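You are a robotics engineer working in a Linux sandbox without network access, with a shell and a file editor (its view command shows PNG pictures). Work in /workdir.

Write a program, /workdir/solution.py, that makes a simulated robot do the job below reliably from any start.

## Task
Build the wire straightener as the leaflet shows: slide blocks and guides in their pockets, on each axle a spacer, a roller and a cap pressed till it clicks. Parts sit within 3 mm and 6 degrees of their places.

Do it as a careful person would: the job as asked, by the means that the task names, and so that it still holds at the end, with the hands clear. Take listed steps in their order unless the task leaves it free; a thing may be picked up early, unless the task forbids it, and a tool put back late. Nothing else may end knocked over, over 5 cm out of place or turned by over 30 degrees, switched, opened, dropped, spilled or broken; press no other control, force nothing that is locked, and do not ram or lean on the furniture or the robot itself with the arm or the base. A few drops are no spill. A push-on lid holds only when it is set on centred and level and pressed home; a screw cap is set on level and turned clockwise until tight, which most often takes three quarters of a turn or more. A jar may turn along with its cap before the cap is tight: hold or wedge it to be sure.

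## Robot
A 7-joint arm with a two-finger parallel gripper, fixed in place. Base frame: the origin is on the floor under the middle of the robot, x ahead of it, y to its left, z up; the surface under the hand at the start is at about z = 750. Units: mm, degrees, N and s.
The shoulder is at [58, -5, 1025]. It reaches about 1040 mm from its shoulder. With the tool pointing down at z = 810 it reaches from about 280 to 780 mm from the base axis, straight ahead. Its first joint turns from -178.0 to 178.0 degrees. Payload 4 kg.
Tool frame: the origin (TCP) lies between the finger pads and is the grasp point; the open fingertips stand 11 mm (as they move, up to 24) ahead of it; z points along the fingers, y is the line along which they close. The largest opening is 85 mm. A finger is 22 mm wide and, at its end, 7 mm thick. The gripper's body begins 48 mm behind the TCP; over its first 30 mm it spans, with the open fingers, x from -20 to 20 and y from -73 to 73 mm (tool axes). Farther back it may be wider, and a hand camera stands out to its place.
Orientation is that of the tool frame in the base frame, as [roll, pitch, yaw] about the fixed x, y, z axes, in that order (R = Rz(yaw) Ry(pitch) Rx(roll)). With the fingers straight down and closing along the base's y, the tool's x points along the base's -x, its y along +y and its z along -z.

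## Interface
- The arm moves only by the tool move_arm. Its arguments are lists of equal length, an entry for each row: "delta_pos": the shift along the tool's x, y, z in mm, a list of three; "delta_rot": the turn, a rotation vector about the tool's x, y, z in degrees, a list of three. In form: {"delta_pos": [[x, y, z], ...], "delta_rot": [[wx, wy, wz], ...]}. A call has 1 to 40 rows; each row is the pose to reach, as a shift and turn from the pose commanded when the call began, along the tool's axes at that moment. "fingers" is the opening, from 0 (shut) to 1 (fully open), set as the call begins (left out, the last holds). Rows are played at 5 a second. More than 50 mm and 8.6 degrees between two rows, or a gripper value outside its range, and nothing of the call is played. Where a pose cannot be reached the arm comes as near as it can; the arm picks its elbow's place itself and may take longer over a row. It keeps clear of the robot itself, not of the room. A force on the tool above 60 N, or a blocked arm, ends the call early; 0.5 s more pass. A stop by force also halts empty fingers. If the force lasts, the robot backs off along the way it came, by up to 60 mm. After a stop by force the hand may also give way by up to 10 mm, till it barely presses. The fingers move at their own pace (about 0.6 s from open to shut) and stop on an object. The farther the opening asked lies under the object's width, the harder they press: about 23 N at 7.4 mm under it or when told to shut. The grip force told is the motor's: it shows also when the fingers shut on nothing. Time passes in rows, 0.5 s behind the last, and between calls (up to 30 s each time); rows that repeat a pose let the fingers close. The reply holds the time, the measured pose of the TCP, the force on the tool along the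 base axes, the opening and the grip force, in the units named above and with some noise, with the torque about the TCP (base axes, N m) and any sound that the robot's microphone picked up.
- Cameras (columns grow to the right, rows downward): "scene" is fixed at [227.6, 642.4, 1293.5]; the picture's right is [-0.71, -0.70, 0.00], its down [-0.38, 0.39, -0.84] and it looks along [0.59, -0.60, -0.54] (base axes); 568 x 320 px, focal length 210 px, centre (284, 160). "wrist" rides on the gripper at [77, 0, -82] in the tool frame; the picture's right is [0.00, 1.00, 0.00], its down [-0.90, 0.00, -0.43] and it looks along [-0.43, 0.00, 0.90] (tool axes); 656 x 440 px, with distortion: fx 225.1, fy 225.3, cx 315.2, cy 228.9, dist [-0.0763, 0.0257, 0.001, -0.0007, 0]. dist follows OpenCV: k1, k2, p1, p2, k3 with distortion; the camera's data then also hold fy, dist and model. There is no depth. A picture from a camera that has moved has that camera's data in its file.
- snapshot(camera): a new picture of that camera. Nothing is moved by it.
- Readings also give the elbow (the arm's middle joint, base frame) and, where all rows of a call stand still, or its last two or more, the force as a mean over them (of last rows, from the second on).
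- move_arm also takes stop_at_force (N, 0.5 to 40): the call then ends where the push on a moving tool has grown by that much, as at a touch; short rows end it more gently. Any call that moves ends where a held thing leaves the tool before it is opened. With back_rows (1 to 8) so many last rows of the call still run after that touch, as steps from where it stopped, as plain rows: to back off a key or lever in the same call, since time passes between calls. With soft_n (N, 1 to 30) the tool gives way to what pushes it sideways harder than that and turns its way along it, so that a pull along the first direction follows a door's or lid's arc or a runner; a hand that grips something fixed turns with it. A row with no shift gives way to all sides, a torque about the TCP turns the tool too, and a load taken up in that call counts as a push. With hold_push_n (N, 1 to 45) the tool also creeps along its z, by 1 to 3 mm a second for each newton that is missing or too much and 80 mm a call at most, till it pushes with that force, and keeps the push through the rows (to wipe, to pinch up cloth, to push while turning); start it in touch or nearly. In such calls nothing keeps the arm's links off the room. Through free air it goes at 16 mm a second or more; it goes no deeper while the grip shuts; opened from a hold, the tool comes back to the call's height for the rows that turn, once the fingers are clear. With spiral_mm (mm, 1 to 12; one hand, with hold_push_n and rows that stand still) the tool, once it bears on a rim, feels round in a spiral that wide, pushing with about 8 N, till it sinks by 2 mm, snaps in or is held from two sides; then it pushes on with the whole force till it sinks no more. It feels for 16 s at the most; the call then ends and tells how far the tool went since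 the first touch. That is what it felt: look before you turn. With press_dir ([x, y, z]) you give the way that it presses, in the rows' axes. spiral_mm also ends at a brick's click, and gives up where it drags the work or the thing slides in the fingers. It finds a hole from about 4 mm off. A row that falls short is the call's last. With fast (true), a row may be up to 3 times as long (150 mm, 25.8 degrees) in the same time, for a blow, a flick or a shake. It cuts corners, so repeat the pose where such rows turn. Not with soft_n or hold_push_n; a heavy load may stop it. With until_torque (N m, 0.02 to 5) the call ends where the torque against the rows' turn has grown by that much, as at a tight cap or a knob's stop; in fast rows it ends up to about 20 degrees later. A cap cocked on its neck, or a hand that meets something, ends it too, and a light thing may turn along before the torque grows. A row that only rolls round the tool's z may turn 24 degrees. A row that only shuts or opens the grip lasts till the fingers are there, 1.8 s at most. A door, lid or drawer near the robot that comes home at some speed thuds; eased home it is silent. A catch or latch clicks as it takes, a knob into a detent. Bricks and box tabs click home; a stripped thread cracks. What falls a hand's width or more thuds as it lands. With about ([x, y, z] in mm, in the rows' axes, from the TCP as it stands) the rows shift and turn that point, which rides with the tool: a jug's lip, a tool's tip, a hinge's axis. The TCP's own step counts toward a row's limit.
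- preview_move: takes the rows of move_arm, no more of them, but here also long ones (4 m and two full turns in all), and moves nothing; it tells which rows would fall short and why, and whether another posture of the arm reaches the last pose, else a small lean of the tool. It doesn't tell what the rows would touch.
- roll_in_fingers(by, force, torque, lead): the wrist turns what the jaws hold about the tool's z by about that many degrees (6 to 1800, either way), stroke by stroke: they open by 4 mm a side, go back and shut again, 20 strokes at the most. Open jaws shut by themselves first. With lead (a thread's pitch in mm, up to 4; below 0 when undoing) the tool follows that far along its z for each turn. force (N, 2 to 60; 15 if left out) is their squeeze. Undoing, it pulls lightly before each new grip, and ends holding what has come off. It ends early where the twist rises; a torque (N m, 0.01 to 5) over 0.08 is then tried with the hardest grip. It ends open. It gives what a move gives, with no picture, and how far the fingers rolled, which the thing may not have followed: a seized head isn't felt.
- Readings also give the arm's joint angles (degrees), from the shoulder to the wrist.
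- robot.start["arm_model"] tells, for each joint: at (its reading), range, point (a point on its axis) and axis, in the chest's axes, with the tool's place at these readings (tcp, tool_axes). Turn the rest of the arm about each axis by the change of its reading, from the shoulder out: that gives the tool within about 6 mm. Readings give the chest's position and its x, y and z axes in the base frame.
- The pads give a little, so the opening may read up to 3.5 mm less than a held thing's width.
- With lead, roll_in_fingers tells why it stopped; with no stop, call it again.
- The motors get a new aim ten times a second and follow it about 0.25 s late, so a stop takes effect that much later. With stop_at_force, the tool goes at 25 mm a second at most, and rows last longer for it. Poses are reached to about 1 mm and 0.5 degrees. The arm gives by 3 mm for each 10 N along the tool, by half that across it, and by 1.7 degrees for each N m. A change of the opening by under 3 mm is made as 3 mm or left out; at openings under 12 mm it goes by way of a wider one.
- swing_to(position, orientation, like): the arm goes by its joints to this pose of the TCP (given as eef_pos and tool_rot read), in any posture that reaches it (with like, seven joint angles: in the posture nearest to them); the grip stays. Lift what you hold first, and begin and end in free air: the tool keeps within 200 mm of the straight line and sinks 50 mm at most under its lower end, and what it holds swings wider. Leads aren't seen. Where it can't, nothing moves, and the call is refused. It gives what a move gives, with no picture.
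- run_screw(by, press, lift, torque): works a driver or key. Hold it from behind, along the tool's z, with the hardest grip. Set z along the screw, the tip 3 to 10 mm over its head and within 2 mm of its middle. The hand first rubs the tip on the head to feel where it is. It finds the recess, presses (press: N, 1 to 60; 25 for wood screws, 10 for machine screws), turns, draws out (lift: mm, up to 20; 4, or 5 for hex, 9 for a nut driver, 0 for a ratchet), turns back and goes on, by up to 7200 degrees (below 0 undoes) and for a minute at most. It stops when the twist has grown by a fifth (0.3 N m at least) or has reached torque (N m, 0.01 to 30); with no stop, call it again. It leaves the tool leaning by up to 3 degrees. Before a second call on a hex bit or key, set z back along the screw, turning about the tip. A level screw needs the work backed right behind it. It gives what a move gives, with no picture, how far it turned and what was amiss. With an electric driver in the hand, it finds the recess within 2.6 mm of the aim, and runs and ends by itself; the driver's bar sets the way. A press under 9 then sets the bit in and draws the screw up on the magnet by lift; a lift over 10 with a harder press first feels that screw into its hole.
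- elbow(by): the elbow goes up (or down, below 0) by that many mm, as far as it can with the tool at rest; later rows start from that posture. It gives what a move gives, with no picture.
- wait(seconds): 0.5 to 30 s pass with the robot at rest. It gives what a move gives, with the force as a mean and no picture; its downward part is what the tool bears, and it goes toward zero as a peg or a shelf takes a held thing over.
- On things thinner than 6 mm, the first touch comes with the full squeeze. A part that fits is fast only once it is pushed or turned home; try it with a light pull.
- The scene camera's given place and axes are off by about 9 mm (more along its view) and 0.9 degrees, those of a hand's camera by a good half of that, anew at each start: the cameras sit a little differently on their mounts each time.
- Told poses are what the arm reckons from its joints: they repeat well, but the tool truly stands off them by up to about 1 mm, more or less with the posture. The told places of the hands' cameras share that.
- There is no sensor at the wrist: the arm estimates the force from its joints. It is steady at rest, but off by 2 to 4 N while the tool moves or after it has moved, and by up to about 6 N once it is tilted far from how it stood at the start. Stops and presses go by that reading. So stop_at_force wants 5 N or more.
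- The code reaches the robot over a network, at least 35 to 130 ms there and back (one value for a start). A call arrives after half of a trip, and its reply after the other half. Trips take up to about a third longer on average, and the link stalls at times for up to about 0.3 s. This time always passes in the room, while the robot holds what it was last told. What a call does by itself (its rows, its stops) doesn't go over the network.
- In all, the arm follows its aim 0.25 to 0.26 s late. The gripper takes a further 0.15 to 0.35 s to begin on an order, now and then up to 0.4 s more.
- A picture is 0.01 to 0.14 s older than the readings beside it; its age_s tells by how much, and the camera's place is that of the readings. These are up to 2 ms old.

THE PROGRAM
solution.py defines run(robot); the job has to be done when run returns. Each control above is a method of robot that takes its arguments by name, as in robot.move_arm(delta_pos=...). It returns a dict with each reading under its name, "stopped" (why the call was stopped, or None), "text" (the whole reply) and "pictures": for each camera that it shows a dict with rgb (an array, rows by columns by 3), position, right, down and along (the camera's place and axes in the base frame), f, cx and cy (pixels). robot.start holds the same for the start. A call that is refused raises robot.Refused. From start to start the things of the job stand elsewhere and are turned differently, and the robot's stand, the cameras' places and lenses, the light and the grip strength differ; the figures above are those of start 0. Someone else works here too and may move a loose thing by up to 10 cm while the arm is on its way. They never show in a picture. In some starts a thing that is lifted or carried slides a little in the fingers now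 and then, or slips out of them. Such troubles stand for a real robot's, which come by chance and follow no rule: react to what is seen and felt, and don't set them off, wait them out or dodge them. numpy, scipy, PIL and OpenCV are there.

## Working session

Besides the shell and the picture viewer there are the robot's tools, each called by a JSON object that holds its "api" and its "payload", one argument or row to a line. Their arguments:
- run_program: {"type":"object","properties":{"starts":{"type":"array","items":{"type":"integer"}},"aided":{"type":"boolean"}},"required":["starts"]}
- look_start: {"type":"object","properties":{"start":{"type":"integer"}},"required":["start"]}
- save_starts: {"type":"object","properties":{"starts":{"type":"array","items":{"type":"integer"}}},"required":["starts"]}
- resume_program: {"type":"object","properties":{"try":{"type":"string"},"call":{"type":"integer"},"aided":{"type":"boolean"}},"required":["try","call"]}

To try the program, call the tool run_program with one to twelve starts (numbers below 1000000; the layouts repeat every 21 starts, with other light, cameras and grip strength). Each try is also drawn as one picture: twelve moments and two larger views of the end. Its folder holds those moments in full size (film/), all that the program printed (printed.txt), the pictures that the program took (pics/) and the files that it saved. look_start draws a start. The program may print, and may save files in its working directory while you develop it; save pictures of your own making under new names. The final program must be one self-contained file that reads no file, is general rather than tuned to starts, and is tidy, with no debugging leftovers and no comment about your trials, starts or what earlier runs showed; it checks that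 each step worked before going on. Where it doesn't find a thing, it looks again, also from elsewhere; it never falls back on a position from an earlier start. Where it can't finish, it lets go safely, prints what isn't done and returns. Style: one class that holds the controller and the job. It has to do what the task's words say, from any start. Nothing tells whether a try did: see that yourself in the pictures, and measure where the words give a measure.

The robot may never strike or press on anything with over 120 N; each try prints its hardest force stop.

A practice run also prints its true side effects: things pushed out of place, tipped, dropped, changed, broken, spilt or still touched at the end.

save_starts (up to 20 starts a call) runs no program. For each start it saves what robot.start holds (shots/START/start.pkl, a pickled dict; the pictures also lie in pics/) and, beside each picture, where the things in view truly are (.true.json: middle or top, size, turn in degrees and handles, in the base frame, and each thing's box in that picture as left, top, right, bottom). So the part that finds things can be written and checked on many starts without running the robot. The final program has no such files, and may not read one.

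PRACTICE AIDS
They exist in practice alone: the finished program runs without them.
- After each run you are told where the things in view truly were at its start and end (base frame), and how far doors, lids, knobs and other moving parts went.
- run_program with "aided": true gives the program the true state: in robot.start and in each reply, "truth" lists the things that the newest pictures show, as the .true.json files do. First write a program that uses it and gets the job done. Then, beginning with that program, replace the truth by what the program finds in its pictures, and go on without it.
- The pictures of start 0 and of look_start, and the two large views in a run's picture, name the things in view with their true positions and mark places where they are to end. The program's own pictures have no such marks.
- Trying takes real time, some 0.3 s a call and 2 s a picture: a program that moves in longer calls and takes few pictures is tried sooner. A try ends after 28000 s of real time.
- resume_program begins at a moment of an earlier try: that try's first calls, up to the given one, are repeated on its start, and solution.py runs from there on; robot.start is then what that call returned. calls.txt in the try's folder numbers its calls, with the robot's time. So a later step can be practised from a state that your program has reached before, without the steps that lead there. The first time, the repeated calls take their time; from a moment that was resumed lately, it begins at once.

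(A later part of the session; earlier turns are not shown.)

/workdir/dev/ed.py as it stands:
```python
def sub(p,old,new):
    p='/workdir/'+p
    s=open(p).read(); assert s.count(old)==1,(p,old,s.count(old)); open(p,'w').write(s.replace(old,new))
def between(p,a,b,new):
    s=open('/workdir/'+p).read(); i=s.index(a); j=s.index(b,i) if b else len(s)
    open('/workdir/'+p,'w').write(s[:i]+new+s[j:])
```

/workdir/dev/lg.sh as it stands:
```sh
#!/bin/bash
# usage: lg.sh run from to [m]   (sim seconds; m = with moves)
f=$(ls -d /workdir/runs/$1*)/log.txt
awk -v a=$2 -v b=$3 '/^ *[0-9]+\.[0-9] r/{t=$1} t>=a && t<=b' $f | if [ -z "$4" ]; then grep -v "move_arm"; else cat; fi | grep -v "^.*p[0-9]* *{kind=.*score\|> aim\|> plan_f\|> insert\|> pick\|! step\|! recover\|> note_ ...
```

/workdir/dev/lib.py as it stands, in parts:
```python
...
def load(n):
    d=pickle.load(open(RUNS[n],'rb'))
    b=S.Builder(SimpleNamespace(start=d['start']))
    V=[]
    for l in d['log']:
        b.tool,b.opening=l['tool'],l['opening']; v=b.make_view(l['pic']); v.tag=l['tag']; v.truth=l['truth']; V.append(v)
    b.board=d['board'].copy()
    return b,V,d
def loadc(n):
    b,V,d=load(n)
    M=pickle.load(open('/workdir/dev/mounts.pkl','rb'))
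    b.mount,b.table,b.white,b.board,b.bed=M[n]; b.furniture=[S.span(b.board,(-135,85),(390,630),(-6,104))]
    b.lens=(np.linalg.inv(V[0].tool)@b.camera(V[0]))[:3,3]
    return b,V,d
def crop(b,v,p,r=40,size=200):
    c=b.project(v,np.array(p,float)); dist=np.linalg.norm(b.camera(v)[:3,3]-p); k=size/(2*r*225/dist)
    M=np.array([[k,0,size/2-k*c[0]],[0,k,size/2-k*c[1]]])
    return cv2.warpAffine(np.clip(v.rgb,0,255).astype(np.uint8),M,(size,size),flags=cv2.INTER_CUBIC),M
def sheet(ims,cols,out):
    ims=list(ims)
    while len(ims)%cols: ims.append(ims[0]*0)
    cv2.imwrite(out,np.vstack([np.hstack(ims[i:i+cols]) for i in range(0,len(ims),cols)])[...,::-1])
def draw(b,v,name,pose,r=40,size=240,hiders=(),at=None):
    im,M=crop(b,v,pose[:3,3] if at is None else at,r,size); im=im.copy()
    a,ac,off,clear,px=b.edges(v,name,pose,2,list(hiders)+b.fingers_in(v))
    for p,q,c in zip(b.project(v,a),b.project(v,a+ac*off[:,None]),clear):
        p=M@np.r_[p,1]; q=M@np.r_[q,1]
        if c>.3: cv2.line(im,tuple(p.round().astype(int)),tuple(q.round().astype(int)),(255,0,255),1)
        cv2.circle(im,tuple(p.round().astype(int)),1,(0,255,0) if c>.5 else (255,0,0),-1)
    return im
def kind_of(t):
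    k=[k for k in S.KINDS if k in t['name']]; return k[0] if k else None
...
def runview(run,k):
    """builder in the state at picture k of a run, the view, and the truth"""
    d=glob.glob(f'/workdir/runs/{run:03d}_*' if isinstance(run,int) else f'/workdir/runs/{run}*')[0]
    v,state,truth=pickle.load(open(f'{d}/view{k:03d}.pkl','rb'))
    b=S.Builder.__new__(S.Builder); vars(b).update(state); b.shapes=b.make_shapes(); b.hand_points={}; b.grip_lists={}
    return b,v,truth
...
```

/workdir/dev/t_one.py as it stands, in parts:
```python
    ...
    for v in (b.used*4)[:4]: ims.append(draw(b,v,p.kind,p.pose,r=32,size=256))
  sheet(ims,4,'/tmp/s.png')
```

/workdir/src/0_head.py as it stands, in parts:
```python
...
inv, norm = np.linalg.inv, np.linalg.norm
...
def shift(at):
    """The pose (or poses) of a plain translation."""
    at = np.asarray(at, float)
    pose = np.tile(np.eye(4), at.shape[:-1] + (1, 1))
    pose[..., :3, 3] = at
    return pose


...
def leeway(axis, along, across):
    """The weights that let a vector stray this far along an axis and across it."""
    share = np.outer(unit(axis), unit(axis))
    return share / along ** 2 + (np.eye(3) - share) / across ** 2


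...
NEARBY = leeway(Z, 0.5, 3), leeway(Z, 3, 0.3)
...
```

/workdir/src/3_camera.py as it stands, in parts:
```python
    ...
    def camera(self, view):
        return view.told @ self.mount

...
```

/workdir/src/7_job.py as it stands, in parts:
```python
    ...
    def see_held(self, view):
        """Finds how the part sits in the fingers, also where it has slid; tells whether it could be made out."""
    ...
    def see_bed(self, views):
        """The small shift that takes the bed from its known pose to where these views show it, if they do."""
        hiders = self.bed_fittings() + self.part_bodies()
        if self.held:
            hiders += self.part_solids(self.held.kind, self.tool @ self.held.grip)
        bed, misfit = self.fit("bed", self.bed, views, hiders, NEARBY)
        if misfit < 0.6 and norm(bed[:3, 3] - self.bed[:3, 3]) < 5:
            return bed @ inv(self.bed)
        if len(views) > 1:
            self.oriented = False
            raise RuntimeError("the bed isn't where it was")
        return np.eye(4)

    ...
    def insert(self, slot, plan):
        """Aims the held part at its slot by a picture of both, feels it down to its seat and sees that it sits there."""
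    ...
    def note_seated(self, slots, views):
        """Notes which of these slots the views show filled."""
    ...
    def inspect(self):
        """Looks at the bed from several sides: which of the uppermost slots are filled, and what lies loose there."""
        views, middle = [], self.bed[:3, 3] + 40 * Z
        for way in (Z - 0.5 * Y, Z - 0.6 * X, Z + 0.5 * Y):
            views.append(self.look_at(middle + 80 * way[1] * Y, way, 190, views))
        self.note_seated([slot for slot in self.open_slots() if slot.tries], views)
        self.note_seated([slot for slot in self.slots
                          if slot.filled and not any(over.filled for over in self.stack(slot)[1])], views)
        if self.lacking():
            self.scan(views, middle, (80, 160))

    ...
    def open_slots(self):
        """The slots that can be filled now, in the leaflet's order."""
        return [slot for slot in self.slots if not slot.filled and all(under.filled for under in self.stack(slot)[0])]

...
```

```bash
cd /workdir; W=200 dev/lg.sh 012_start2 60 222 m | grep -v "> feel_home\|> recover\|fit block n1 d.* r\[.* m0\.[6-9]\|m1.00" | head -130 | cut -c1-150
```

```text
61.5 #41 p19 fit block n1 d[-0.1 -0.8 -0.1] r[-0. -0. -0.6] m0.18
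#42 [-3.4 -0.5 24.4] {'sf': 10} -> [545.3 111.6 816.1] F[-1.4 -1.1 -0.2] w40.0 
#43 [-1.6 0.4 19.9] {'sf': 8} -> [545.8 111.6 796.5] F[-0.3 -0.9 1. ] w40.0 
#44 [0. 0. 0.] {'fingers': 0.0} -> [545.7 111.6 796.6] F[-0.2 -0.8 0.4] w26.0 
#45 [ 3.6 0.2 -45.2] {} -> [546. 111.4 841.7] F[-1. -1.6 0. ] w0.0 stopped in row 5: the held thing left the tool; the commanded pose is 
68.5 #45 p19 ! pick: the block slipped in the fingers, or out of them
#46 [0. 0. 0.] {'fingers': 0.0} -> [545.8 111.5 841.6] F[-1.5 -1.9 -0.4] w0.0 
#47 [ 4.6 0.3 -58.6] {} -> [545.7 111.3 901. ] F[-0.4 -0.3 -1.1] w0.0 
71.6 #47 p19 > search [[545.8 111.5 841.6]]
80.1 #53 p22 > step [{kind=block at=[-14. 33.] tries=1 misses=0}]
80.1 #53 p22 < plan_fitting {start=<[552.4 351.9 770.6] z[ 0 0 100] yaw-85> goal=<[719.8 213.6 784.6] z[ 0 0 100] yaw-90> tool=<[ 2.2 0. 25.5] z[ -9 0
#54 [0. 0. 0.] {'fingers': 0.47058823529411764} -> [557.7 139.3 925.1] F[-1.7 -1.5 0.1] w40.0 
89.9 #56 p23 fit block n1 d[-1.3 -0.2 -0.2] r[-0. 0. 0.9] m0.14
#57 [-3.9 0.3 25. ] {'sf': 10} -> [548.7 351.6 815.1] F[-0.9 -0.2 0.3] w40.0 
#58 [-1.5 0.1 19.1] {'sf': 8} -> [548.8 351.7 796.5] F[-1.5 -0.4 -0.4] w40.0 
#59 [0. 0. 0.] {'fingers': 0.0} -> [548.8 351.6 796.5] F[-1.3 -0.7 -0.2] w26.0 
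#60 [ 4. 0.1 -44.5] {} -> [549. 351.5 841.1] F[-1. -0.6 -0.8] w26.0 
#63 [-2.5 -0.1 29.4] {'sf': 10} -> [718.1 214. 826.2] F[ 0.7 -0.6 -0.5] w26.0 
101.8 #64 p24 fit block n1 d[ 1.5 -0. -0.8] r[-0. -0. -0.] m0.54
101.8 #64 p24 fit block n1 d[7.5 0.2 4.3] r[-0. 3.6 -0.1] m0.32
101.8 #64 p24 fit block n1 d[6.4 0.1 8.2] r[-0. 2.3 -0. ] m0.37
101.8 #64 p24 fit block n1 d[4.1 0. 4.5] r[-0.1 9.5 -0. ] m0.28
101.8 #64 p24 fit block n1 d[1.2 0. 5.8] r[ 0. 5.4 -0. ] m0.36
101.8 #64 p24 fit block n1 d[-1.6 0.1 8.4] r[ 0.1 -9.4 0.1] m0.48
101.8 #64 p24 fit block n1 d[0.2 0. 4.4] r[-0.1 7.8 -0.1] m0.32
101.8 #64 p24 fit block n1 d[-0.6 0. 8.8] r[-0.1 8.9 -0.1] m0.29
101.8 #64 p24 fit block n1 d[-4.9 0.1 9.3] r[ 0.1 -3.7 0. ] m0.34
101.8 #64 p24 fit bed n1 d[ 0.2 -0.1 -0.1] r[ 0. 0. -0.] m0.05
#65 [-8.8 0.5 8.7] {'sf': 8} -> [709.7 213.2 817. ] F[-0.6 0. -0.8] w26.0 
#66 [-2.6 -0.1 10. ] {'sf': 8} -> [710. 213.2 815.7] F[-1. -0.5 0.9] w26.0 STOP
#67 [ 1. 0. -3.9] {} -> [709.8 213.1 819.6] F[-1.4 -1.2 -1.3] w26.0 
106.2 #67 p24 < feel_home False
#68 [ 0.2 -0.5 -0.2] {'sf': 10} -> [709.8 212.9 819.3] F[-1.6 -1.5 -1.1] w26.0 
107.4 #69 p25 fit block n1 d[ 1.9 -0. -0.6] r[ 0. -0.1 -0. ] m0.32
107.4 #69 p25 fit bed n1 d[-0. -0.1 -0.2] r[ 0.1 -0. -0. ] m0.06
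#70 [-2.2 -0.5 1.4] {'sf': 8} -> [709.2 213.8 818.5] F[ 0.1 -1.5 -0.3] w26.0 
#71 [-1.5 0.4 0.8] {'sf': 8} -> [709.1 213.5 818. ] F[ 2.4 -1.4 0.9] w26.0 
#72 [-1.2 0.1 0.3] {'sf': 8} -> [709.4 213.4 817.8] F[ 4.1 -1. 0.2] w26.0 
#73 [-2.6 0. 10.1] {'sf': 8} -> [709.6 213.2 815.5] F[-1.6 -1.7 0.2] w26.0 STOP
#74 [ 1.2 -0. -4.6] {} -> [709.5 213.1 820.1] F[-1.9 -1.5 -1.6] w26.0 
113.8 #74 p25 < feel_home False
#75 [-1.3 -0.5 -0.7] {'sf': 10} -> [708.6 213.5 820.9] F[-0.6 -1.9 -1.4] w26.0 
115.0 #76 p26 fit block n1 d[ 0.5 -0.3 -0.2] r[ 0. -0.1 0. ] m0.35
115.0 #76 p26 fit bed n1 d[-0.1 -0.1 -0.3] r[ 0.1 -0. 0.1] m0.08
#77 [-0.7 -0.2 3.4] {'sf': 8} -> [709.5 213.8 817.4] F[ 1.5 -1.1 -0.8] w26.0 
#78 [-0.7 0.1 -0.2] {'sf': 8} -> [709.3 213.7 817.4] F[ 3.3 -0.3 -1.2] w26.0 
#79 [-2.6 -0. 9.7] {'sf': 8} -> [709.6 213.6 815.4] F[ 1.1 -1.4 -0.3] w26.0 STOP
#80 [ 1.3 0. -4.8] {} -> [708.9 213.4 819.9] F[ 2.8 -0.2 -1.4] w26.0 
120.3 #80 p26 < feel_home False
#81 [-1.1 -0.5 -1.1] {'sf': 10} -> [707.7 214.3 822.3] F[ 3. -0.4 0.2] w26.0 
121.5 #82 p27 fit block n1 d[-0.5 -0.1 0.1] r[0. 0. 0.] m0.44
121.5 #82 p27 fit bed n1 d[-0.2 0. -0. ] r[ 0.1 -0. 0.1] m0.11
#83 [-2.6 0.3 4.3] {'sf': 8} -> [708. 214.2 821.5] F[ 2.9 -0.1 4.9] w26.0 
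#84 [-2.7 0.2 3.4] {'sf': 8} -> [708.5 213.9 821.1] F[ 4.5 -0.2 7.5] w26.0 
#85 [-3. -0.1 2.9] {'sf': 8} -> [709.2 213.4 816.4] F[ 0.9 -0.2 0. ] w26.0 STOP
124.7 #85 p27 ! insert: the block didn't get over its place
#86 [0. 0. 0.] {'fingers': 0.0} -> [709.2 213.3 816.4] F[ 0.4 0.1 -0.5] w26.0 
#87 [ 22. 0.1 -81. ] {} -> [708.1 213.6 900.5] F[-0.3 0.2 -1.5] w26.0 
128.2 #87 p27 > put_aside 
128.2 #87 p27 > set_down 
#89 [-7.8 0.1 32. ] {'sf': 10} -> [517.3 301.4 802.9] F[-0.8 -1.5 -0.6] w26.0 
#90 [-3.8 -0.1 13.8] {'sf': 6} -> [517.5 301.6 801.6] F[-1.4 -1.8 -0.1] w26.0 STOP
#91 [0. 0. 0.] {'fingers': 0.4235294117647059} -> [517.5 301.6 801.6] F[-0.9 -1.4 -0.4] w36.0 
#92 [ 11.1 0.2 -43.6] {} -> [517.8 301.4 846.2] F[-0.1 -0.2 -1.2] w36.0 
137.5 #92 p27 > inspect 
157.3 #100 p30 fit bed n3 d[-0.4 0.2 -0.2] r[ 0. -0. 0.] m0.05
157.3 #100 p30 fit bed n3 d[-0.4 0.2 -0.2] r[ 0. -0. 0.] m0.05
157.3 #100 p30 > step [{kind=block at=[-14. 33.] tries=2 misses=3}]
157.3 #100 p30 > examine [{kind=block pose=<[528.9 301. 770.7] z[ 0 0 100] yaw-90> misfit=0.00 sure=False}]
163.6 #104 p32 < examine {kind=block pose=<[528. 302.1 770.6] z[ 0 0 100] yaw-90> score=0.20 tilt=0 misfit=0.09 sure=True}
163.6 #104 p32 < plan_fitting {start=<[528. 302.1 770.6] z[ 0 0 100] yaw-90> goal=<[719.8 213.6 784.6] z[ 0 0 100] yaw-90> tool=<[ 2.2 0. 25.5] z[ -9 
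#105 [0. 0. 0.] {'fingers': 0.47058823529411764} -> [521.2 270.3 852.3] F[-2.3 -0.1 -0.4] w40.0 
174.0 #109 p33 fit block n1 d[-1. -0.1 -0.1] r[ 0. 0. -0.1] m0.14
#110 [-2.8 -0.4 24.5] {'sf': 10} -> [525.1 302.7 816. ] F[ 0.4 -1.5 0.9] w40.0 
#111 [-2. 0.4 19.9] {'sf': 8} -> [524.8 302.1 796.5] F[ 0.1 -1. -0.3] w40.0 
#112 [0. 0. 0.] {'fingers': 0.0} -> [524.8 302.1 796.8] F[ 0.5 -1. 0. ] w26.0 
#113 [ 3.9 0.1 -45.4] {} -> [524.2 302.1 841.9] F[-1.3 0.3 -0.8] w26.0 
#116 [-2.5 -0.2 29.3] {'sf': 10} -> [717.6 214. 826. ] F[ 0.8 -1.6 -2.1] w26.0 
187.2 #117 p34 fit block n1 d[ 1.5 0.4 -0.8] r[ 0. -0. 0.] m0.54
187.2 #117 p34 fit block n1 d[6.3 0.5 3. ] r[ 0. -3.7 -0. ] m0.35
187.2 #117 p34 fit block n1 d[3.8 0.4 5.6] r[-0. -2. 0.] m0.49
187.2 #117 p34 fit block n1 d[-0.3 0.3 4.2] r[ -0.1 -22.8 -0. ] m0.47
187.2 #117 p34 fit block n1 d[2.2 0.5 2.9] r[-0. -7.7 0.1] m0.27
187.2 #117 p34 fit block n1 d[2.2 0.4 6.9] r[ 0.1 10.1 0. ] m0.34
187.2 #117 p34 fit block n1 d[-0.6 0.5 10.5] r[ -0.1 -21.6 0.1] m0.40
187.2 #117 p34 fit block n1 d[-0.4 0.5 3.9] r[-0. 4. 0.1] m0.28
187.2 #117 p34 fit block n1 d[-2. 0.6 7.6] r[-0. -4.9 -0. ] m0.33
187.2 #117 p34 fit block n1 d[-5.4 -0.1 3. ] r[0. 1.8 0.1] m0.55
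187.2 #117 p34 fit bed n1 d[-0.3 0. -0.1] r[ 0.1 -0. 0. ] m0.05
#118 [-1.2 0.6 5.6] {'sf': 8} -> [717. 213.1 820.5] F[ 0.2 -0.6 -1.7] w26.0 
#119 [ 0.5 -0. 10.1] {'sf': 8} -> [717.4 213.4 817. ] F[-0.8 -1.4 -0.1] w26.0 STOP
#120 [-0.3 0. -6.4] {} -> [717.4 213.4 822.5] F[-1.1 -0.9 -2.1] w26.0 
192.3 #120 p34 < feel_home False
#121 [ 1.2 -0. -1. ] {'sf': 10} -> [719.1 213.2 823.6] F[-0.8 -0.9 -1.2] w26.0 
193.5 #122 p35 fit block n1 d[-0.3 -0.2 0.2] r[0. 0. 0.] m0.36
193.5 #122 p35 fit bed n1 d[-0.2 0. -0.3] r[ 0.1 -0. 0. ] m0.04
#123 [ 0.4 -1.6 3.6] {'sf': 8} -> [719.1 215.6 820.6] F[ 0.3 -1.9 -0.8] w26.0 
#124 [0.3 0.8 0.6] {'sf': 8} -> [719.6 214.3 820.3] F[ 0.2 -0.4 -0.9] w26.0 
#125 [ 0.4 0. 10.3] {'sf': 8} -> [720. 213.8 812.9] F[-0.4 -3.6 4.5] w26.0 
#126 [ -0.6 -0. -13.2] {} -> [719. 214.6 822.3] F[-1.2 -1.2 -0.7] w26.0 
199.4 #126 p35 < feel_home False
#127 [-0.1 1. -1. ] {'sf': 10} -> [719.3 213.2 823.7] F[-0.8 -0.8 -1. ] w26.0 
200.6 #128 p36 fit block n1 d[ 0.2 0.2 -0.1] r[0. 0. 0.] m0.35
200.6 #128 p36 fit bed n1 d[-0.3 0.1 -0.3] r[ 0.1 -0. 0.1] m0.04
#129 [-1.5 1. 3.7] {'sf': 8} -> [718.1 211.8 820.3] F[-1.3 -0.7 -1.3] w26.0 
#130 [ 0.5 -0.1 10.2] {'sf': 8} -> [719.5 212.8 812.6] F[0.8 1.1 3.5] w26.0 
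#131 [ -0.5 0. -13. ] {} -> [718. 211.9 823.2] F[ 0.2 -1.4 -1.9] w26.0 
205.6 #131 p36 < feel_home False
#132 [ 0.7 -1.5 -0.2] {'sf': 10} -> [718.6 213.5 822.4] F[ 0.3 -1.6 -1.8] w26.0 
206.7 #133 p37 fit block n1 d[-0.1 -0. 0.1] r[-0. 0.1 0. ] m0.35
206.7 #133 p37 fit bed n1 d[-0.3 -0. -0.2] r[ 0.1 -0. 0.1] m0.05
#134 [-0.7 -1.1 2.3] {'sf': 8} -> [717.8 214.7 821.2] F[ 0.2 -1.3 -0.1] w26.0 
#135 [0. 0.1 1.1] {'sf': 8} -> [717.5 215. 820.4] F[ 0.3 -1.2 -0.3] w26.0 
#136 [ 0.5 -0. 10.2] {'sf': 8} -> [719.7 213.9 812.7] F[ 1.5 -2.2 1.5] w26.0 STOP
#137 [ -0.4 0.1 -10.4] {} -> [719.7 213.9 823.3] F[ 1.2 -2.3 -1. ] w26.0 
212.6 #137 p37 < feel_home False
#138 [-0.9 0.4 0.1] {'sf': 10} -> [718.5 213.3 822.4] F[ 0.8 -1.9 -1.1] w26.0 
213.8 #139 p38 fit block n1 d[ 0.1 -0.1 -0. ] r[-0. 0. -0.] m0.36
213.8 #139 p38 fit bed n1 d[-0.4 0.2 -0.2] r[ 0.1 -0. 0. ] m0.05
#140 [0.6 0.8 2.3] {'sf': 8} -> [719.5 212.6 820.2] F[ 0.9 -1.4 0.1] w26.0 
#141 [ 0.5 -0. 10.1] {'sf': 8} -> [719.8 213. 812.4] F[1.2 0.2 2.8] w26.0 
#142 [ 0.6 0. 12.3] {'sf': 8} -> [719.7 213. 812.4] F[ 0.5 -0.8 1. ] w26.0 STOP
#143 [ 0.5 0. 11.3] {'sf': 14} -> [719.7 213.2 812.2] F[-0.1 -0.8 1.5] w26.0 STOP
#144 [ 0.6 -0. 14.1] {'sf': 20} -> [719.1 213.2 809.2] F[-3.6 -1.9 14.4] w26.0 
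```

```bash
cd /workdir; export OMP_NUM_THREADS=1 OPENBLAS_NUM_THREADS=1; cat > /tmp/t.py <<'EOF'
import sys; sys.path.insert(0,'/workdir/dev')
from lib import *
ims=[]
for run,k in (('012_start2',24),('012_start2',34),('012_start7',72),('011_start15',22)):
    b,v,truth=runview(run,k); v.maps={}
    if not b.held: print(run,k,'none'); continue
    pose=b.tool@b.held.grip
    print([(t['centre'],t['tilt']) for t in truth if 'block' in t['name']],pose[:3,3]+15.5*pose[:3,2])
    ims.append(crop(b,v,pose[:3,3],40,400)[0]); ims.append(draw(b,v,'block',pose,r=40,size=400))
    w=SimpleNamespace(**vars(v)); w.rgb=np.repeat(v.maps['blue'][...,None],3,2); ims.append(crop(b,w,pose[:3,3],40,400)[0])
sheet(ims,3,'/tmp/s.png')
EOF
python /tmp/t.py
```

```text
[([722.0, 214.0, 816.0], 0), ([551.0, 118.0, 786.0], 0)] [720.42 213.95 815.61]
[([722.0, 214.0, 816.0], 0), ([551.0, 118.0, 786.0], 0)] [719.8  213.68 815.12]
[([550.0, 347.0, 786.0], 0), ([719.0, 114.0, 816.0], 0)] [719.88 113.77 816.85]
011_start15 22 none
```

View /tmp/s.png

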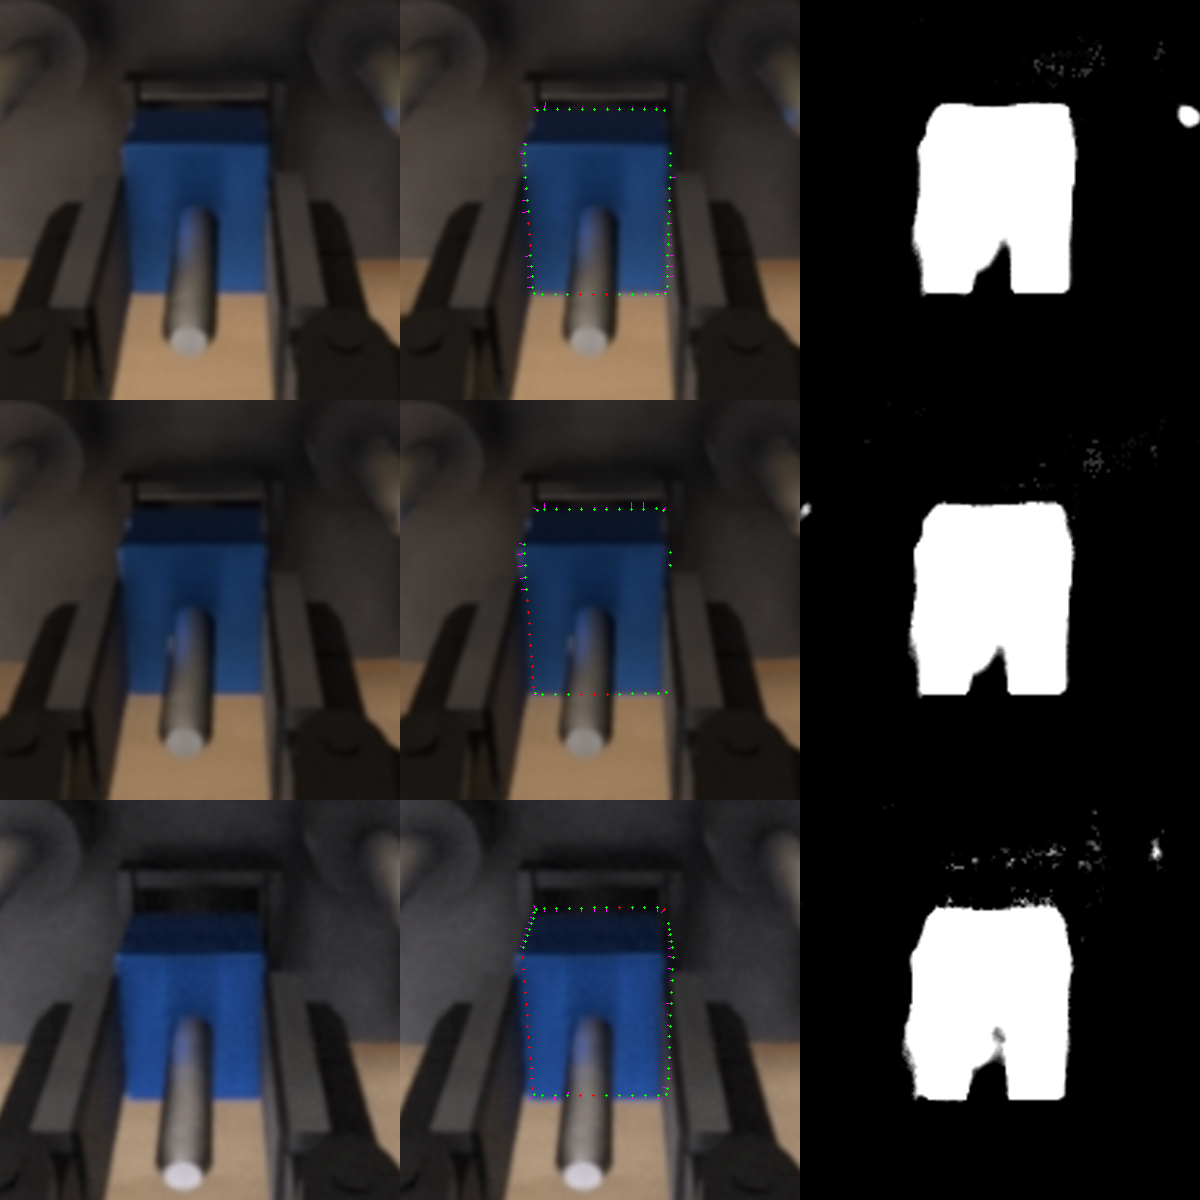

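```bash
cd /workdir; export OMP_NUM_THREADS=1 OPENBLAS_NUM_THREADS=1; python - <<'EOF'
import sys; sys.path.insert(0,'dev')
from ed import *
J='src/7_job.py'
between(J,'''        kind, start = self.held.kind, self.tool @ self.held.grip''','''        if misfit > 0.55:
            return False''','''        start = self.tool @ self.held.grip
        freedom = leeway(start[:3, 3] - self.camera(view)[:3, 3], 0.3, 5), leeway(self.tool[:3, 1], 0.7, 0.3)
        fits = [self.fit(self.held.kind, shift(by * self.tool[:3, 0]) @ start, [view], [], freedom, (3, 2, 2))
                for by in np.arange(-6, 7, 1.5)]
        pose, misfit = min(fits, key=lambda found: found[1] + 0.02 * norm(found[0][:3, 3] - start[:3, 3]))
''')
EOF
cat > dev/t_held.py <<'EOF'
import sys; sys.path.insert(0,'/workdir/dev')
from lib import *
for run in sys.argv[1:]:
    d=glob.glob(f'/workdir/runs/{run}*')[0]; rows=[]
    for f in sorted(glob.glob(d+'/view*.pkl')):
        k=int(f[-7:-4]); v,state,truth=pickle.load(open(f,'rb'))
        if not state.get('held') or not state.get('target'): continue
        b,v,truth=runview(run,k); v.maps={}; kind=b.held.kind
        p0=b.tool@b.held.grip; ms=[]; f0=b.fit
        def fit(*a): r=f0(*a); ms.append(r); return r
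        b.fit=fit; ok=b.see_held(v); b.fit=f0; p1=b.tool@b.held.grip
        m=[x[1] for x in ms if np.allclose(x[0],p1,atol=1e-5)] or [min(x[1] for x in ms)]
        c=lambda p:p[:3,3]+(15.5*p[:3,2] if kind=='block' else 0)
        t=min((t for t in truth if kind_of(t)==kind),key=lambda t:np.linalg.norm(np.array(t['centre'])-c(p0)),default=None)
        bedt=[t for t in truth if 'straightener bed' in t['name']]
        if t is None or not bedt: continue
        bed=b.see_bed([v])@b.bed; off=bed[:3,3]-bedt[0]['centre']
        rows.append((k,kind,ok,round(m[0],2),(p1-p0)[:2,3],(c(p1)-t['centre']-off)[:2],t['tilt']))
    E=np.array([r[5] for r in rows]); print(run,len(rows),'median err',np.median(E,0),'m',np.percentile([r[3] for r in rows],[50,90]))
    for r in rows:
        if not r[2] or r[3]>.42 or np.linalg.norm(r[4])>1.5 or np.linalg.norm(r[5]-np.median(E,0))>1.3: print('   ',*r)
EOF
python dev/t_held.py 012_start2 012_start7 011_start15 010_start4
```

```text
012_start2 22 median err [-0.3  -0.29] m [0.29 0.37]
    25 block True 0.31 [ 2.14 -0.2 ] [ 6.   -0.76] 10
    26 block True 0.33 [ 0.2  -0.18] [ 5.89 -0.15] 10
    27 block True 0.34 [-1.85  0.23] [ 4.54 -0.35] 10
    54 spacer True 0.17 [-1.66 -0.06] [-1.14  0.87] 0
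    76 roller True 0.21 [-2.59 -0.54] [-1.7   0.04] 0
    127 cap True 0.21 [-1.99 -0.96] [-0.87 -0.32] 0
012_start7 10 median err [-2.25  0.21] m [0.17 0.36]
    72 block True 0.23 [-0.07  0.82] [ 0.69 -0.12] 0
    75 block True 0.23 [1.15 0.42] [ 0.99 -0.67] 0
    139 roller True 0.19 [-1.74  0.71] [-1.84  1.02] 0
    145 roller True 0.37 [0.18 0.12] [-4.01 -1.18] 0
    146 roller True 0.36 [0.02 0.14] [ 0.88 -0.41] 0
    155 cap True 0.09 [-2.9   0.03] [-3.01  1.06] 1
    164 cap True 0.07 [-2.38  0.42] [-3.27  0.62] 0
011_start15 17 median err [-0.55 -0.15] m [0.2  0.28]
    26 spacer True 0.16 [-1.39  0.66] [-0.55  0.18] 0
    58 cap True 0.13 [-0.66 -0.43] [-2.04 -0.06] 1
    61 cap True 0.22 [-1.21 -1.03] [-1.51 -0.27] 1
    67 cap True 0.19 [ 0.42 -0.62] [ 0.76 -0.74] 1
    84 cap True 0.39 [ 2.47 -0.18] [ 0.84 -1.34] 91Traceback (most recent call last):
  File "/workdir/dev/t_held.py", line 11, in <module>
    b.fit=fit; ok=b.see_held(v); b.fit=f0; p1=b.tool@b.held.grip
                  ~~~~~~~~~~^^^
  File "/workdir/solution.py", line 1150, in see_held
    pose, misfit = slid, fault
               ^^^^^^^^^^^^^^^
AttributeError: 'Builder' object has no attribute 'off_centre'
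```

```bash
cd /workdir; export OMP_NUM_THREADS=1 OPENBLAS_NUM_THREADS=1; grep -n "^ *[0-9.]* r.* ! \|< feel_home False\|> survey\|> search\|> examine\|plan_staging {" runs/012_start7/log.txt | grep -v "! step\|! insert.*swing" | cut -c1-150; cat > /tmp/t.py <<'EOF'
import sys; sys.path.insert(0,'/workdir/dev')
from lib import *
ims=[]
for run,k in (('012_start7',145),('012_start7',146),('012_start7',155),('012_start7',164)):
    b,v,truth=runview(run,k); v.maps={}; kind=b.held.kind
    pose=b.tool@b.held.grip; b.see_held(v); p1=b.tool@b.held.grip
    print([(t['centre'],t['tilt']) for t in truth if (kind in t['name'] and np.linalg.norm(t['centre']-pose[:3,3])<8) or 'ener bed' in t['name']],pose[:3,3],p1[:3,3],b.bed[:3,3],(b.see_bed([v])@b.bed)[:3,3],b.tool[:3,0],b.tool[:3,2])
    ims.append(draw(b,v,kind,pose,r=30,size=300));ims.append(draw(b,v,kind,p1,r=30,size=300))
    ims.append(draw(b,v,'bed',b.see_bed([v])@b.bed,r=150,size=300,at=pose[:3,3]))
sheet(ims,3,'/tmp/s.png')
EOF
python /tmp/t.py
```

```text
1:   0.0 r0 #0 p0 > survey 
2:  55.0 r45 #35 p17  ! survey: there is no place to look from
4:  55.0 r45 #35 p17 > survey 
5: 115.5 r97 #70 p34  ! survey: there is no place to look from
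7: 115.5 r97 #70 p34 > survey 
9: 175.3 r145 #108 p53  ! survey: the board and the bed can't be made out
11: 175.3 r145 #108 p53 > survey 
163: 391.5 r378 #238 p88  > examine [{kind=spacer pose=<[816.5 -25.1 761.4] z[ 84 -13  52] yaw82> score=-0.09 tilt=48 examined=False misfit=0.32 sure=
167: 429.1 r413 #253 p93  < plan_staging {start=<[817.8 -25.5 760.2] z[71 -2 70] yaw91> goal=<[499.7 351.1 770.2] z[24 -9 97] yaw70> tool=<[-16.3   0.
172: 449.0 r423 #258 p94   ! pick: the fingers met something over the spacer
176: 451.1 r424 #259 p94  > search [[817.8 -25.5 760.2]]
192: 463.1 r437 #265 p97 > examine [{kind=roller pose=<[858.2 -43.1 757.6] z[  0   0 100] yaw80> score=-0.61 tilt=0 examined=True misfit=0.66 sure=Fal
194: 504.7 r473 #280 p101  > examine [{kind=spacer pose=<[ 728.  -257.3  762.2] z[-70 -19  69] yaw-73> score=-0.20 tilt=70 examined=False misfit=0.37 
198: 541.4 r506 #295 p106  < plan_staging {start=<[ 729.5 -259.1  760.2] z[15 99  0] yaw171> goal=<[589.2  36.  771.8] z[-50   0  87] yaw-90> tool=<[-
212: 583.5 r537 #310 p107  > examine [{kind=spacer pose=<[589.2  36.  771.8] z[-50   0  87] yaw-90> misfit=0.00 sure=False examined=False}]
238: 625.9 r580 #332 p112  > examine [{kind=spacer pose=<[818.1 -25.3 760.3] z[76 -1 65] yaw98> score=-0.11 tilt=70 examined=False misfit=0.30 sure=Fa
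242: 658.4 r615 #347 p117  < plan_staging {start=<[817.3 -25.4 760.3] z[68 -1 73] yaw88> goal=<[499.7 351.1 770.2] z[24 -9 97] yaw70> tool=<[-16.3   0
255: 697.3 r650 #362 p118 > examine [{kind=roller pose=<[853.8 -47.  767.6] z[ 26 -97   0] yaw-165> score=-0.41 tilt=90 examined=True misfit=0.51 sure
258: 733.5 r676 #378 p123  > examine [{kind=spacer pose=<[499.7 351.1 770.2] z[24 -9 97] yaw70> misfit=0.00 sure=False examined=False}]
413: 940.1 r894 #495 p145   < feel_home False
[([721.0, 47.0, 838.0], 0), ([735.0, 80.0, 793.0], 0)] [720.17  47.73 839.32] [720.35  47.85 839.26] [734.15  80.69 763.11] [738.36  82.03 763.12] [0.   1.   0.01] [ 0.01  0.01 -1.  ]
[([721.0, 48.0, 838.0], 0), ([735.0, 80.0, 793.0], 0)] [721.01  48.14 839.07] [721.03  48.28 839.03] [734.15  80.69 763.11] [734.15  80.69 763.11] [-0.01  1.    0.01] [ 0.    0.01 -1.  ]
[([748.0, 79.0, 839.0], 1), ([735.0, 80.0, 793.0], 0)] [748.48  80.61 839.25] [745.58  80.64 836.6 ] [734.15  80.69 763.11] [735.59  80.58 762.58] [0.98 0.16 0.09] [ 0.09  0.01 -1.  ]
[([721.0, 46.0, 839.0], 0), ([735.0, 80.0, 793.0], 0)] [720.83  47.25 839.66] [718.45  47.67 836.72] [734.15  80.69 763.11] [735.72  81.04 762.8 ] [ 1.   -0.01  0.09] [ 0.09 -0.   -1.  ]
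```

View /tmp/s.png

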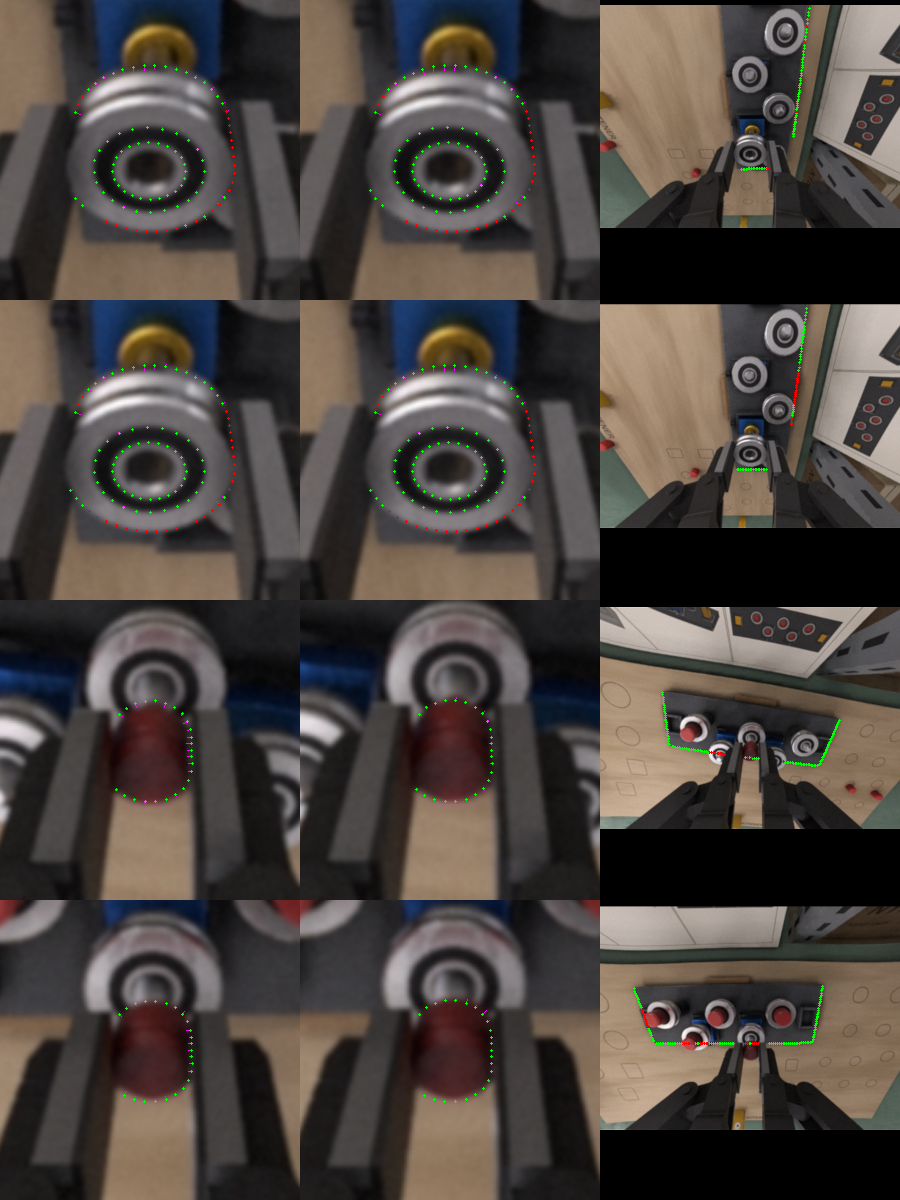

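```bash
cd /workdir; export OMP_NUM_THREADS=1 OPENBLAS_NUM_THREADS=1; python - <<'EOF'
import sys; sys.path.insert(0,'dev')
from ed import *
J='src/7_job.py'
sub(J,'''leeway(start[:3, 3] - self.camera(view)[:3, 3], 0.3, 5), leeway(self.tool[:3, 1], 0.7, 0.3)''','''leeway(self.tool[:3, 2], 0.3, 5), leeway(self.tool[:3, 1], 0.7, 0.3)''')
sub(J,'''        bed, misfit = self.fit("bed", self.bed, views, hiders, NEARBY)
        if misfit < 0.6 and norm(bed[:3, 3] - self.bed[:3, 3]) < 5:''','''        bed, misfit = self.fit("bed", self.bed, views, hiders, NEARBY, (3, 2, 2))
        if misfit < 0.5 and norm(bed[:3, 3] - self.bed[:3, 3]) < 2 + len(views) / 2:''')
sub(J,'''        self.note_seated([slot for slot in self.open_slots() if slot.tries], views)''','''        self.bed = self.see_bed(views) @ self.bed
        self.note_seated([slot for slot in self.open_slots() if slot.tries], views)''')
EOF
python dev/t_held.py 012_start2 012_start7 011_start15
cat > /tmp/t.py <<'EOF'
import sys; sys.path.insert(0,'/workdir/dev')
from lib import *
ims=[]
for k in (1,2,18,19,35,36,37,38):
    b,v,truth=runview('012_start7',k); ims.append(cv2.resize(v.rgb,(492,330)))
for k in (3,20,39,56):
    b,v,truth=runview('012_start7',k); print(b.board[:3,3],np.degrees(np.arctan2(b.board[1,0],b.board[0,0])),b.white)
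sheet(ims,3,'/tmp/s.png')
EOF
python /tmp/t.py
```

```text
012_start2 22 median err [-0.13 -0.26] m [0.27 0.35]
    25 block True 0.28 [ 2.24 -0.29] [ 6.08 -0.81] 10
    26 block True 0.36 [ 0.58 -0.34] [ 6.28 -0.29] 10
    27 block True 0.39 [-1.68  0.04] [ 4.7  -0.54] 10
    76 roller True 0.19 [-1.48 -0.38] [-0.61  0.17] 0
    82 roller True 0.3 [-0.15  1.84] [-0.09 -0.56] 1
    104 cap True 0.1 [-2.8  -0.46] [-1.87 -0.15] 1
012_start7 10 median err [-1.22  0.58] m [0.2  0.34]
    72 block True 0.27 [-0.73  0.95] [0.1  0.03] 0
    75 block True 0.23 [0.14 0.54] [-0.06 -0.61] 0
    139 roller True 0.19 [-1.81  0.82] [-1.92  0.9 ] 0
    146 roller True 0.36 [0.03 0.25] [-0.16 -1.4 ] 0
011_start15 17 median err [-0.46 -0.09] m [0.19 0.26]
    58 cap True 0.08 [-0.5  -0.36] [-1.88  0.01] 1
    84 cap True 0.43 [3.45 0.49] [ 1.86 -0.69] 91Traceback (most recent call last):
  File "/tmp/t.py", line 7, in <module>
    b,v,truth=runview('012_start7',k); print(b.board[:3,3],np.degrees(np.arctan2(b.board[1,0],b.board[0,0])),b.white)
                                             ~~~~~~~^^^^^^
TypeError: 'NoneType' object is not subscriptable
```

View /tmp/s.png

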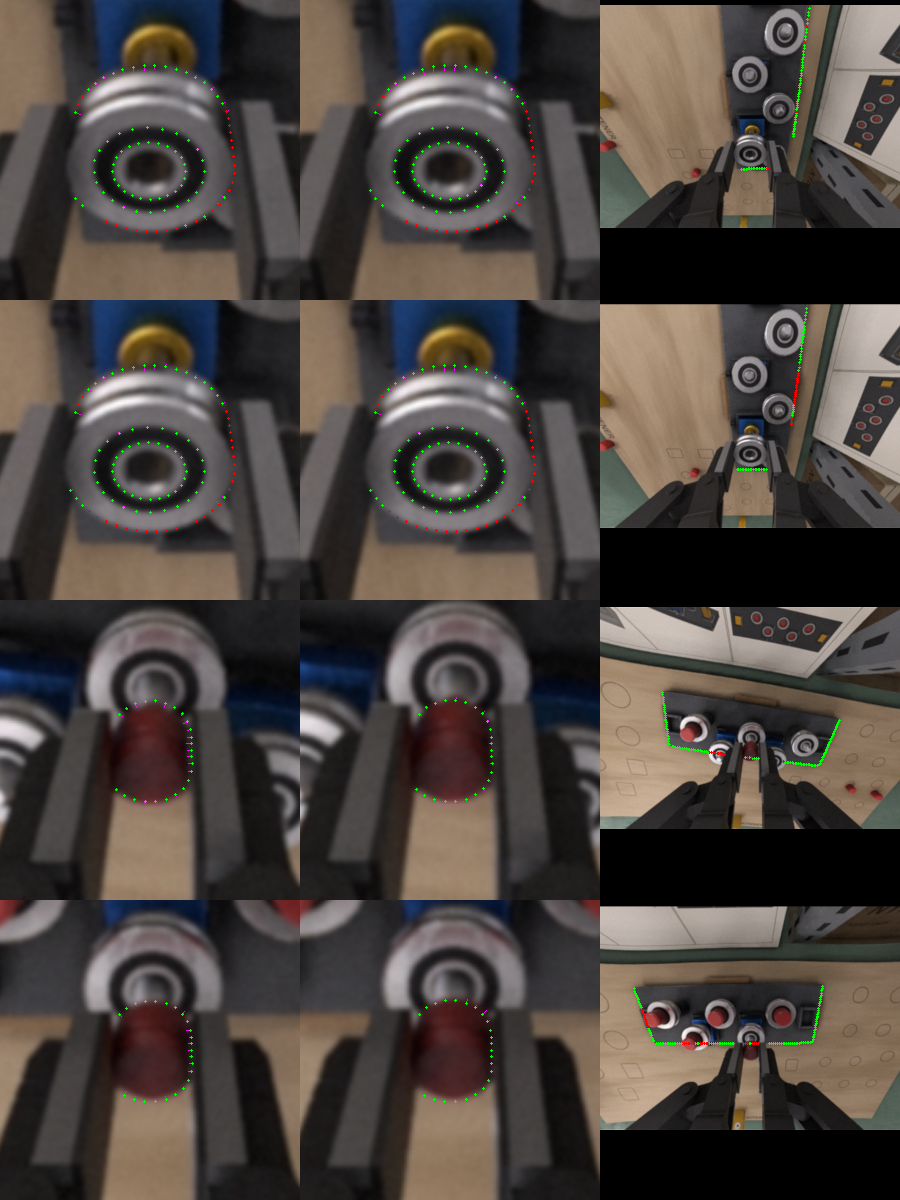

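```bash
cd /workdir; export OMP_NUM_THREADS=1 OPENBLAS_NUM_THREADS=1; cat > /tmp/t.py <<'EOF'
import sys; sys.path.insert(0,'/workdir/dev')
from lib import *
ims=[]; prev=None; vs=[]
for k in range(1,71):
    b,v,truth=runview('012_start7',k)
    if b.board is None: vs.append((k,v))
    elif vs:
        print([k for k,v in vs],b.board[:3,3],np.degrees(np.arctan2(b.board[1,0],b.board[0,0])),b.white)
        if not ims: ims=[cv2.resize(v.rgb,(492,330)) for k,v in vs]
        vs=[]
sheet(ims,2,'/tmp/s.png')
EOF
python /tmp/t.py
```

```text
[1, 2, 3] [654. 800. 756.] 0.0 [0.96 1.01 1.11]
[18, 19, 20] [654. 800. 756.] 0.0 [0.96 1.01 1.11]
[35, 36, 37, 38] [646. 516. 756.] -2.0 [1.03 1.   0.98]
[54, 55] [630.    80.   766.07] 0.0 [1.03 1.01 0.97]
```

View /tmp/s.png

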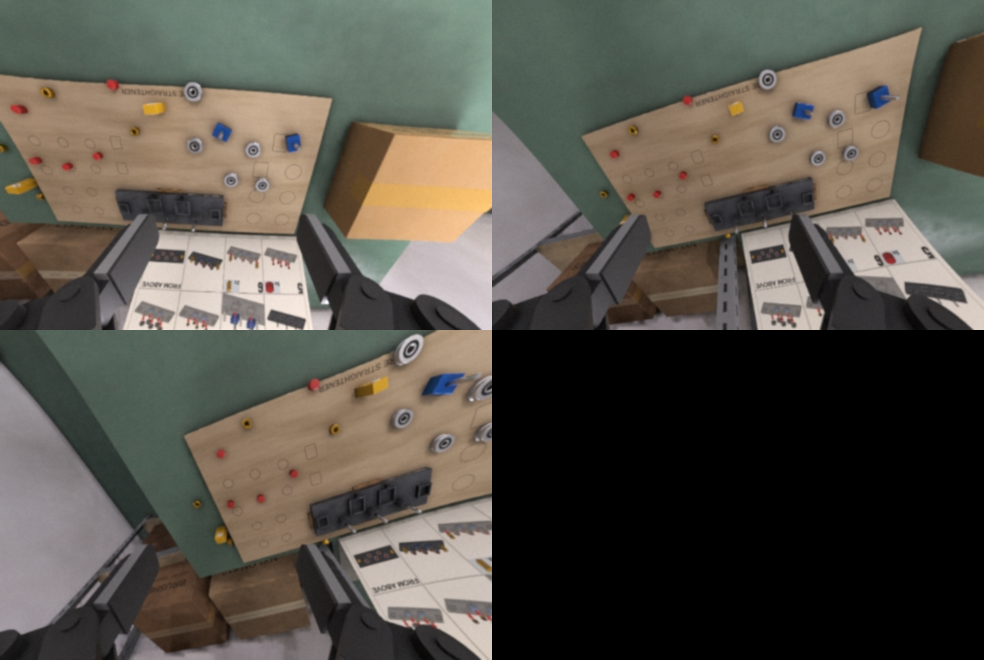

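{"api": "save_starts", "payload": {
  "starts": [105,106,107,108,109,110,111,112,113,114,115,116,117,118,119,120,121,122,123,124]
}}

```text
shots/105: start.pkl, pics/000_scene.true.json, pics/000_wrist.true.json
shots/106: start.pkl, pics/000_scene.true.json, pics/000_wrist.true.json
shots/107: start.pkl, pics/000_scene.true.json, pics/000_wrist.true.json
shots/108: start.pkl, pics/000_scene.true.json, pics/000_wrist.true.json
shots/109: start.pkl, pics/000_scene.true.json, pics/000_wrist.true.json
shots/110: start.pkl, pics/000_scene.true.json, pics/000_wrist.true.json
shots/111: start.pkl, pics/000_scene.true.json, pics/000_wrist.true.json
shots/112: start.pkl, pics/000_scene.true.json, pics/000_wrist.true.json
shots/113: start.pkl, pics/000_scene.true.json, pics/000_wrist.true.json
shots/114: start.pkl, pics/000_scene.true.json, pics/000_wrist.true.json
shots/115: start.pkl, pics/000_scene.true.json, pics/000_wrist.true.json
shots/116: start.pkl, pics/000_scene.true.json, pics/000_wrist.true.json
shots/117: start.pkl, pics/000_scene.true.json, pics/000_wrist.true.json
shots/118: start.pkl, pics/000_scene.true.json, pics/000_wrist.true.json
shots/119: start.pkl, pics/000_scene.true.json, pics/000_wrist.true.json
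shots/120: start.pkl, pics/000_scene.true.json, pics/000_wrist.true.json
shots/121: start.pkl, pics/000_scene.true.json, pics/000_wrist.true.json
shots/122: start.pkl, pics/000_scene.true.json, pics/000_wrist.true.json
shots/123: start.pkl, pics/000_scene.true.json, pics/000_wrist.true.json
shots/124: start.pkl, pics/000_scene.true.json, pics/000_wrist.true.json
```

{"api": "save_starts", "payload": {
  "starts": [126,127,128,129,130,131,132,133,134,135,136,137,138,139,140,141,142,143,144,145]
}}

```text
shots/126: start.pkl, pics/000_scene.true.json, pics/000_wrist.true.json
shots/127: start.pkl, pics/000_scene.true.json, pics/000_wrist.true.json
shots/128: start.pkl, pics/000_scene.true.json, pics/000_wrist.true.json
shots/129: start.pkl, pics/000_scene.true.json, pics/000_wrist.true.json
shots/130: start.pkl, pics/000_scene.true.json, pics/000_wrist.true.json
shots/131: start.pkl, pics/000_scene.true.json, pics/000_wrist.true.json
shots/132: start.pkl, pics/000_scene.true.json, pics/000_wrist.true.json
shots/133: start.pkl, pics/000_scene.true.json, pics/000_wrist.true.json
shots/134: start.pkl, pics/000_scene.true.json, pics/000_wrist.true.json
shots/135: start.pkl, pics/000_scene.true.json, pics/000_wrist.true.json
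shots/136: start.pkl, pics/000_scene.true.json, pics/000_wrist.true.json
shots/137: start.pkl, pics/000_scene.true.json, pics/000_wrist.true.json
shots/138: start.pkl, pics/000_scene.true.json, pics/000_wrist.true.json
shots/139: start.pkl, pics/000_scene.true.json, pics/000_wrist.true.json
shots/140: start.pkl, pics/000_scene.true.json, pics/000_wrist.true.json
shots/141: start.pkl, pics/000_scene.true.json, pics/000_wrist.true.json
shots/142: start.pkl, pics/000_scene.true.json, pics/000_wrist.true.json
shots/143: start.pkl, pics/000_scene.true.json, pics/000_wrist.true.json
shots/144: start.pkl, pics/000_scene.true.json, pics/000_wrist.true.json
shots/145: start.pkl, pics/000_scene.true.json, pics/000_wrist.true.json
```

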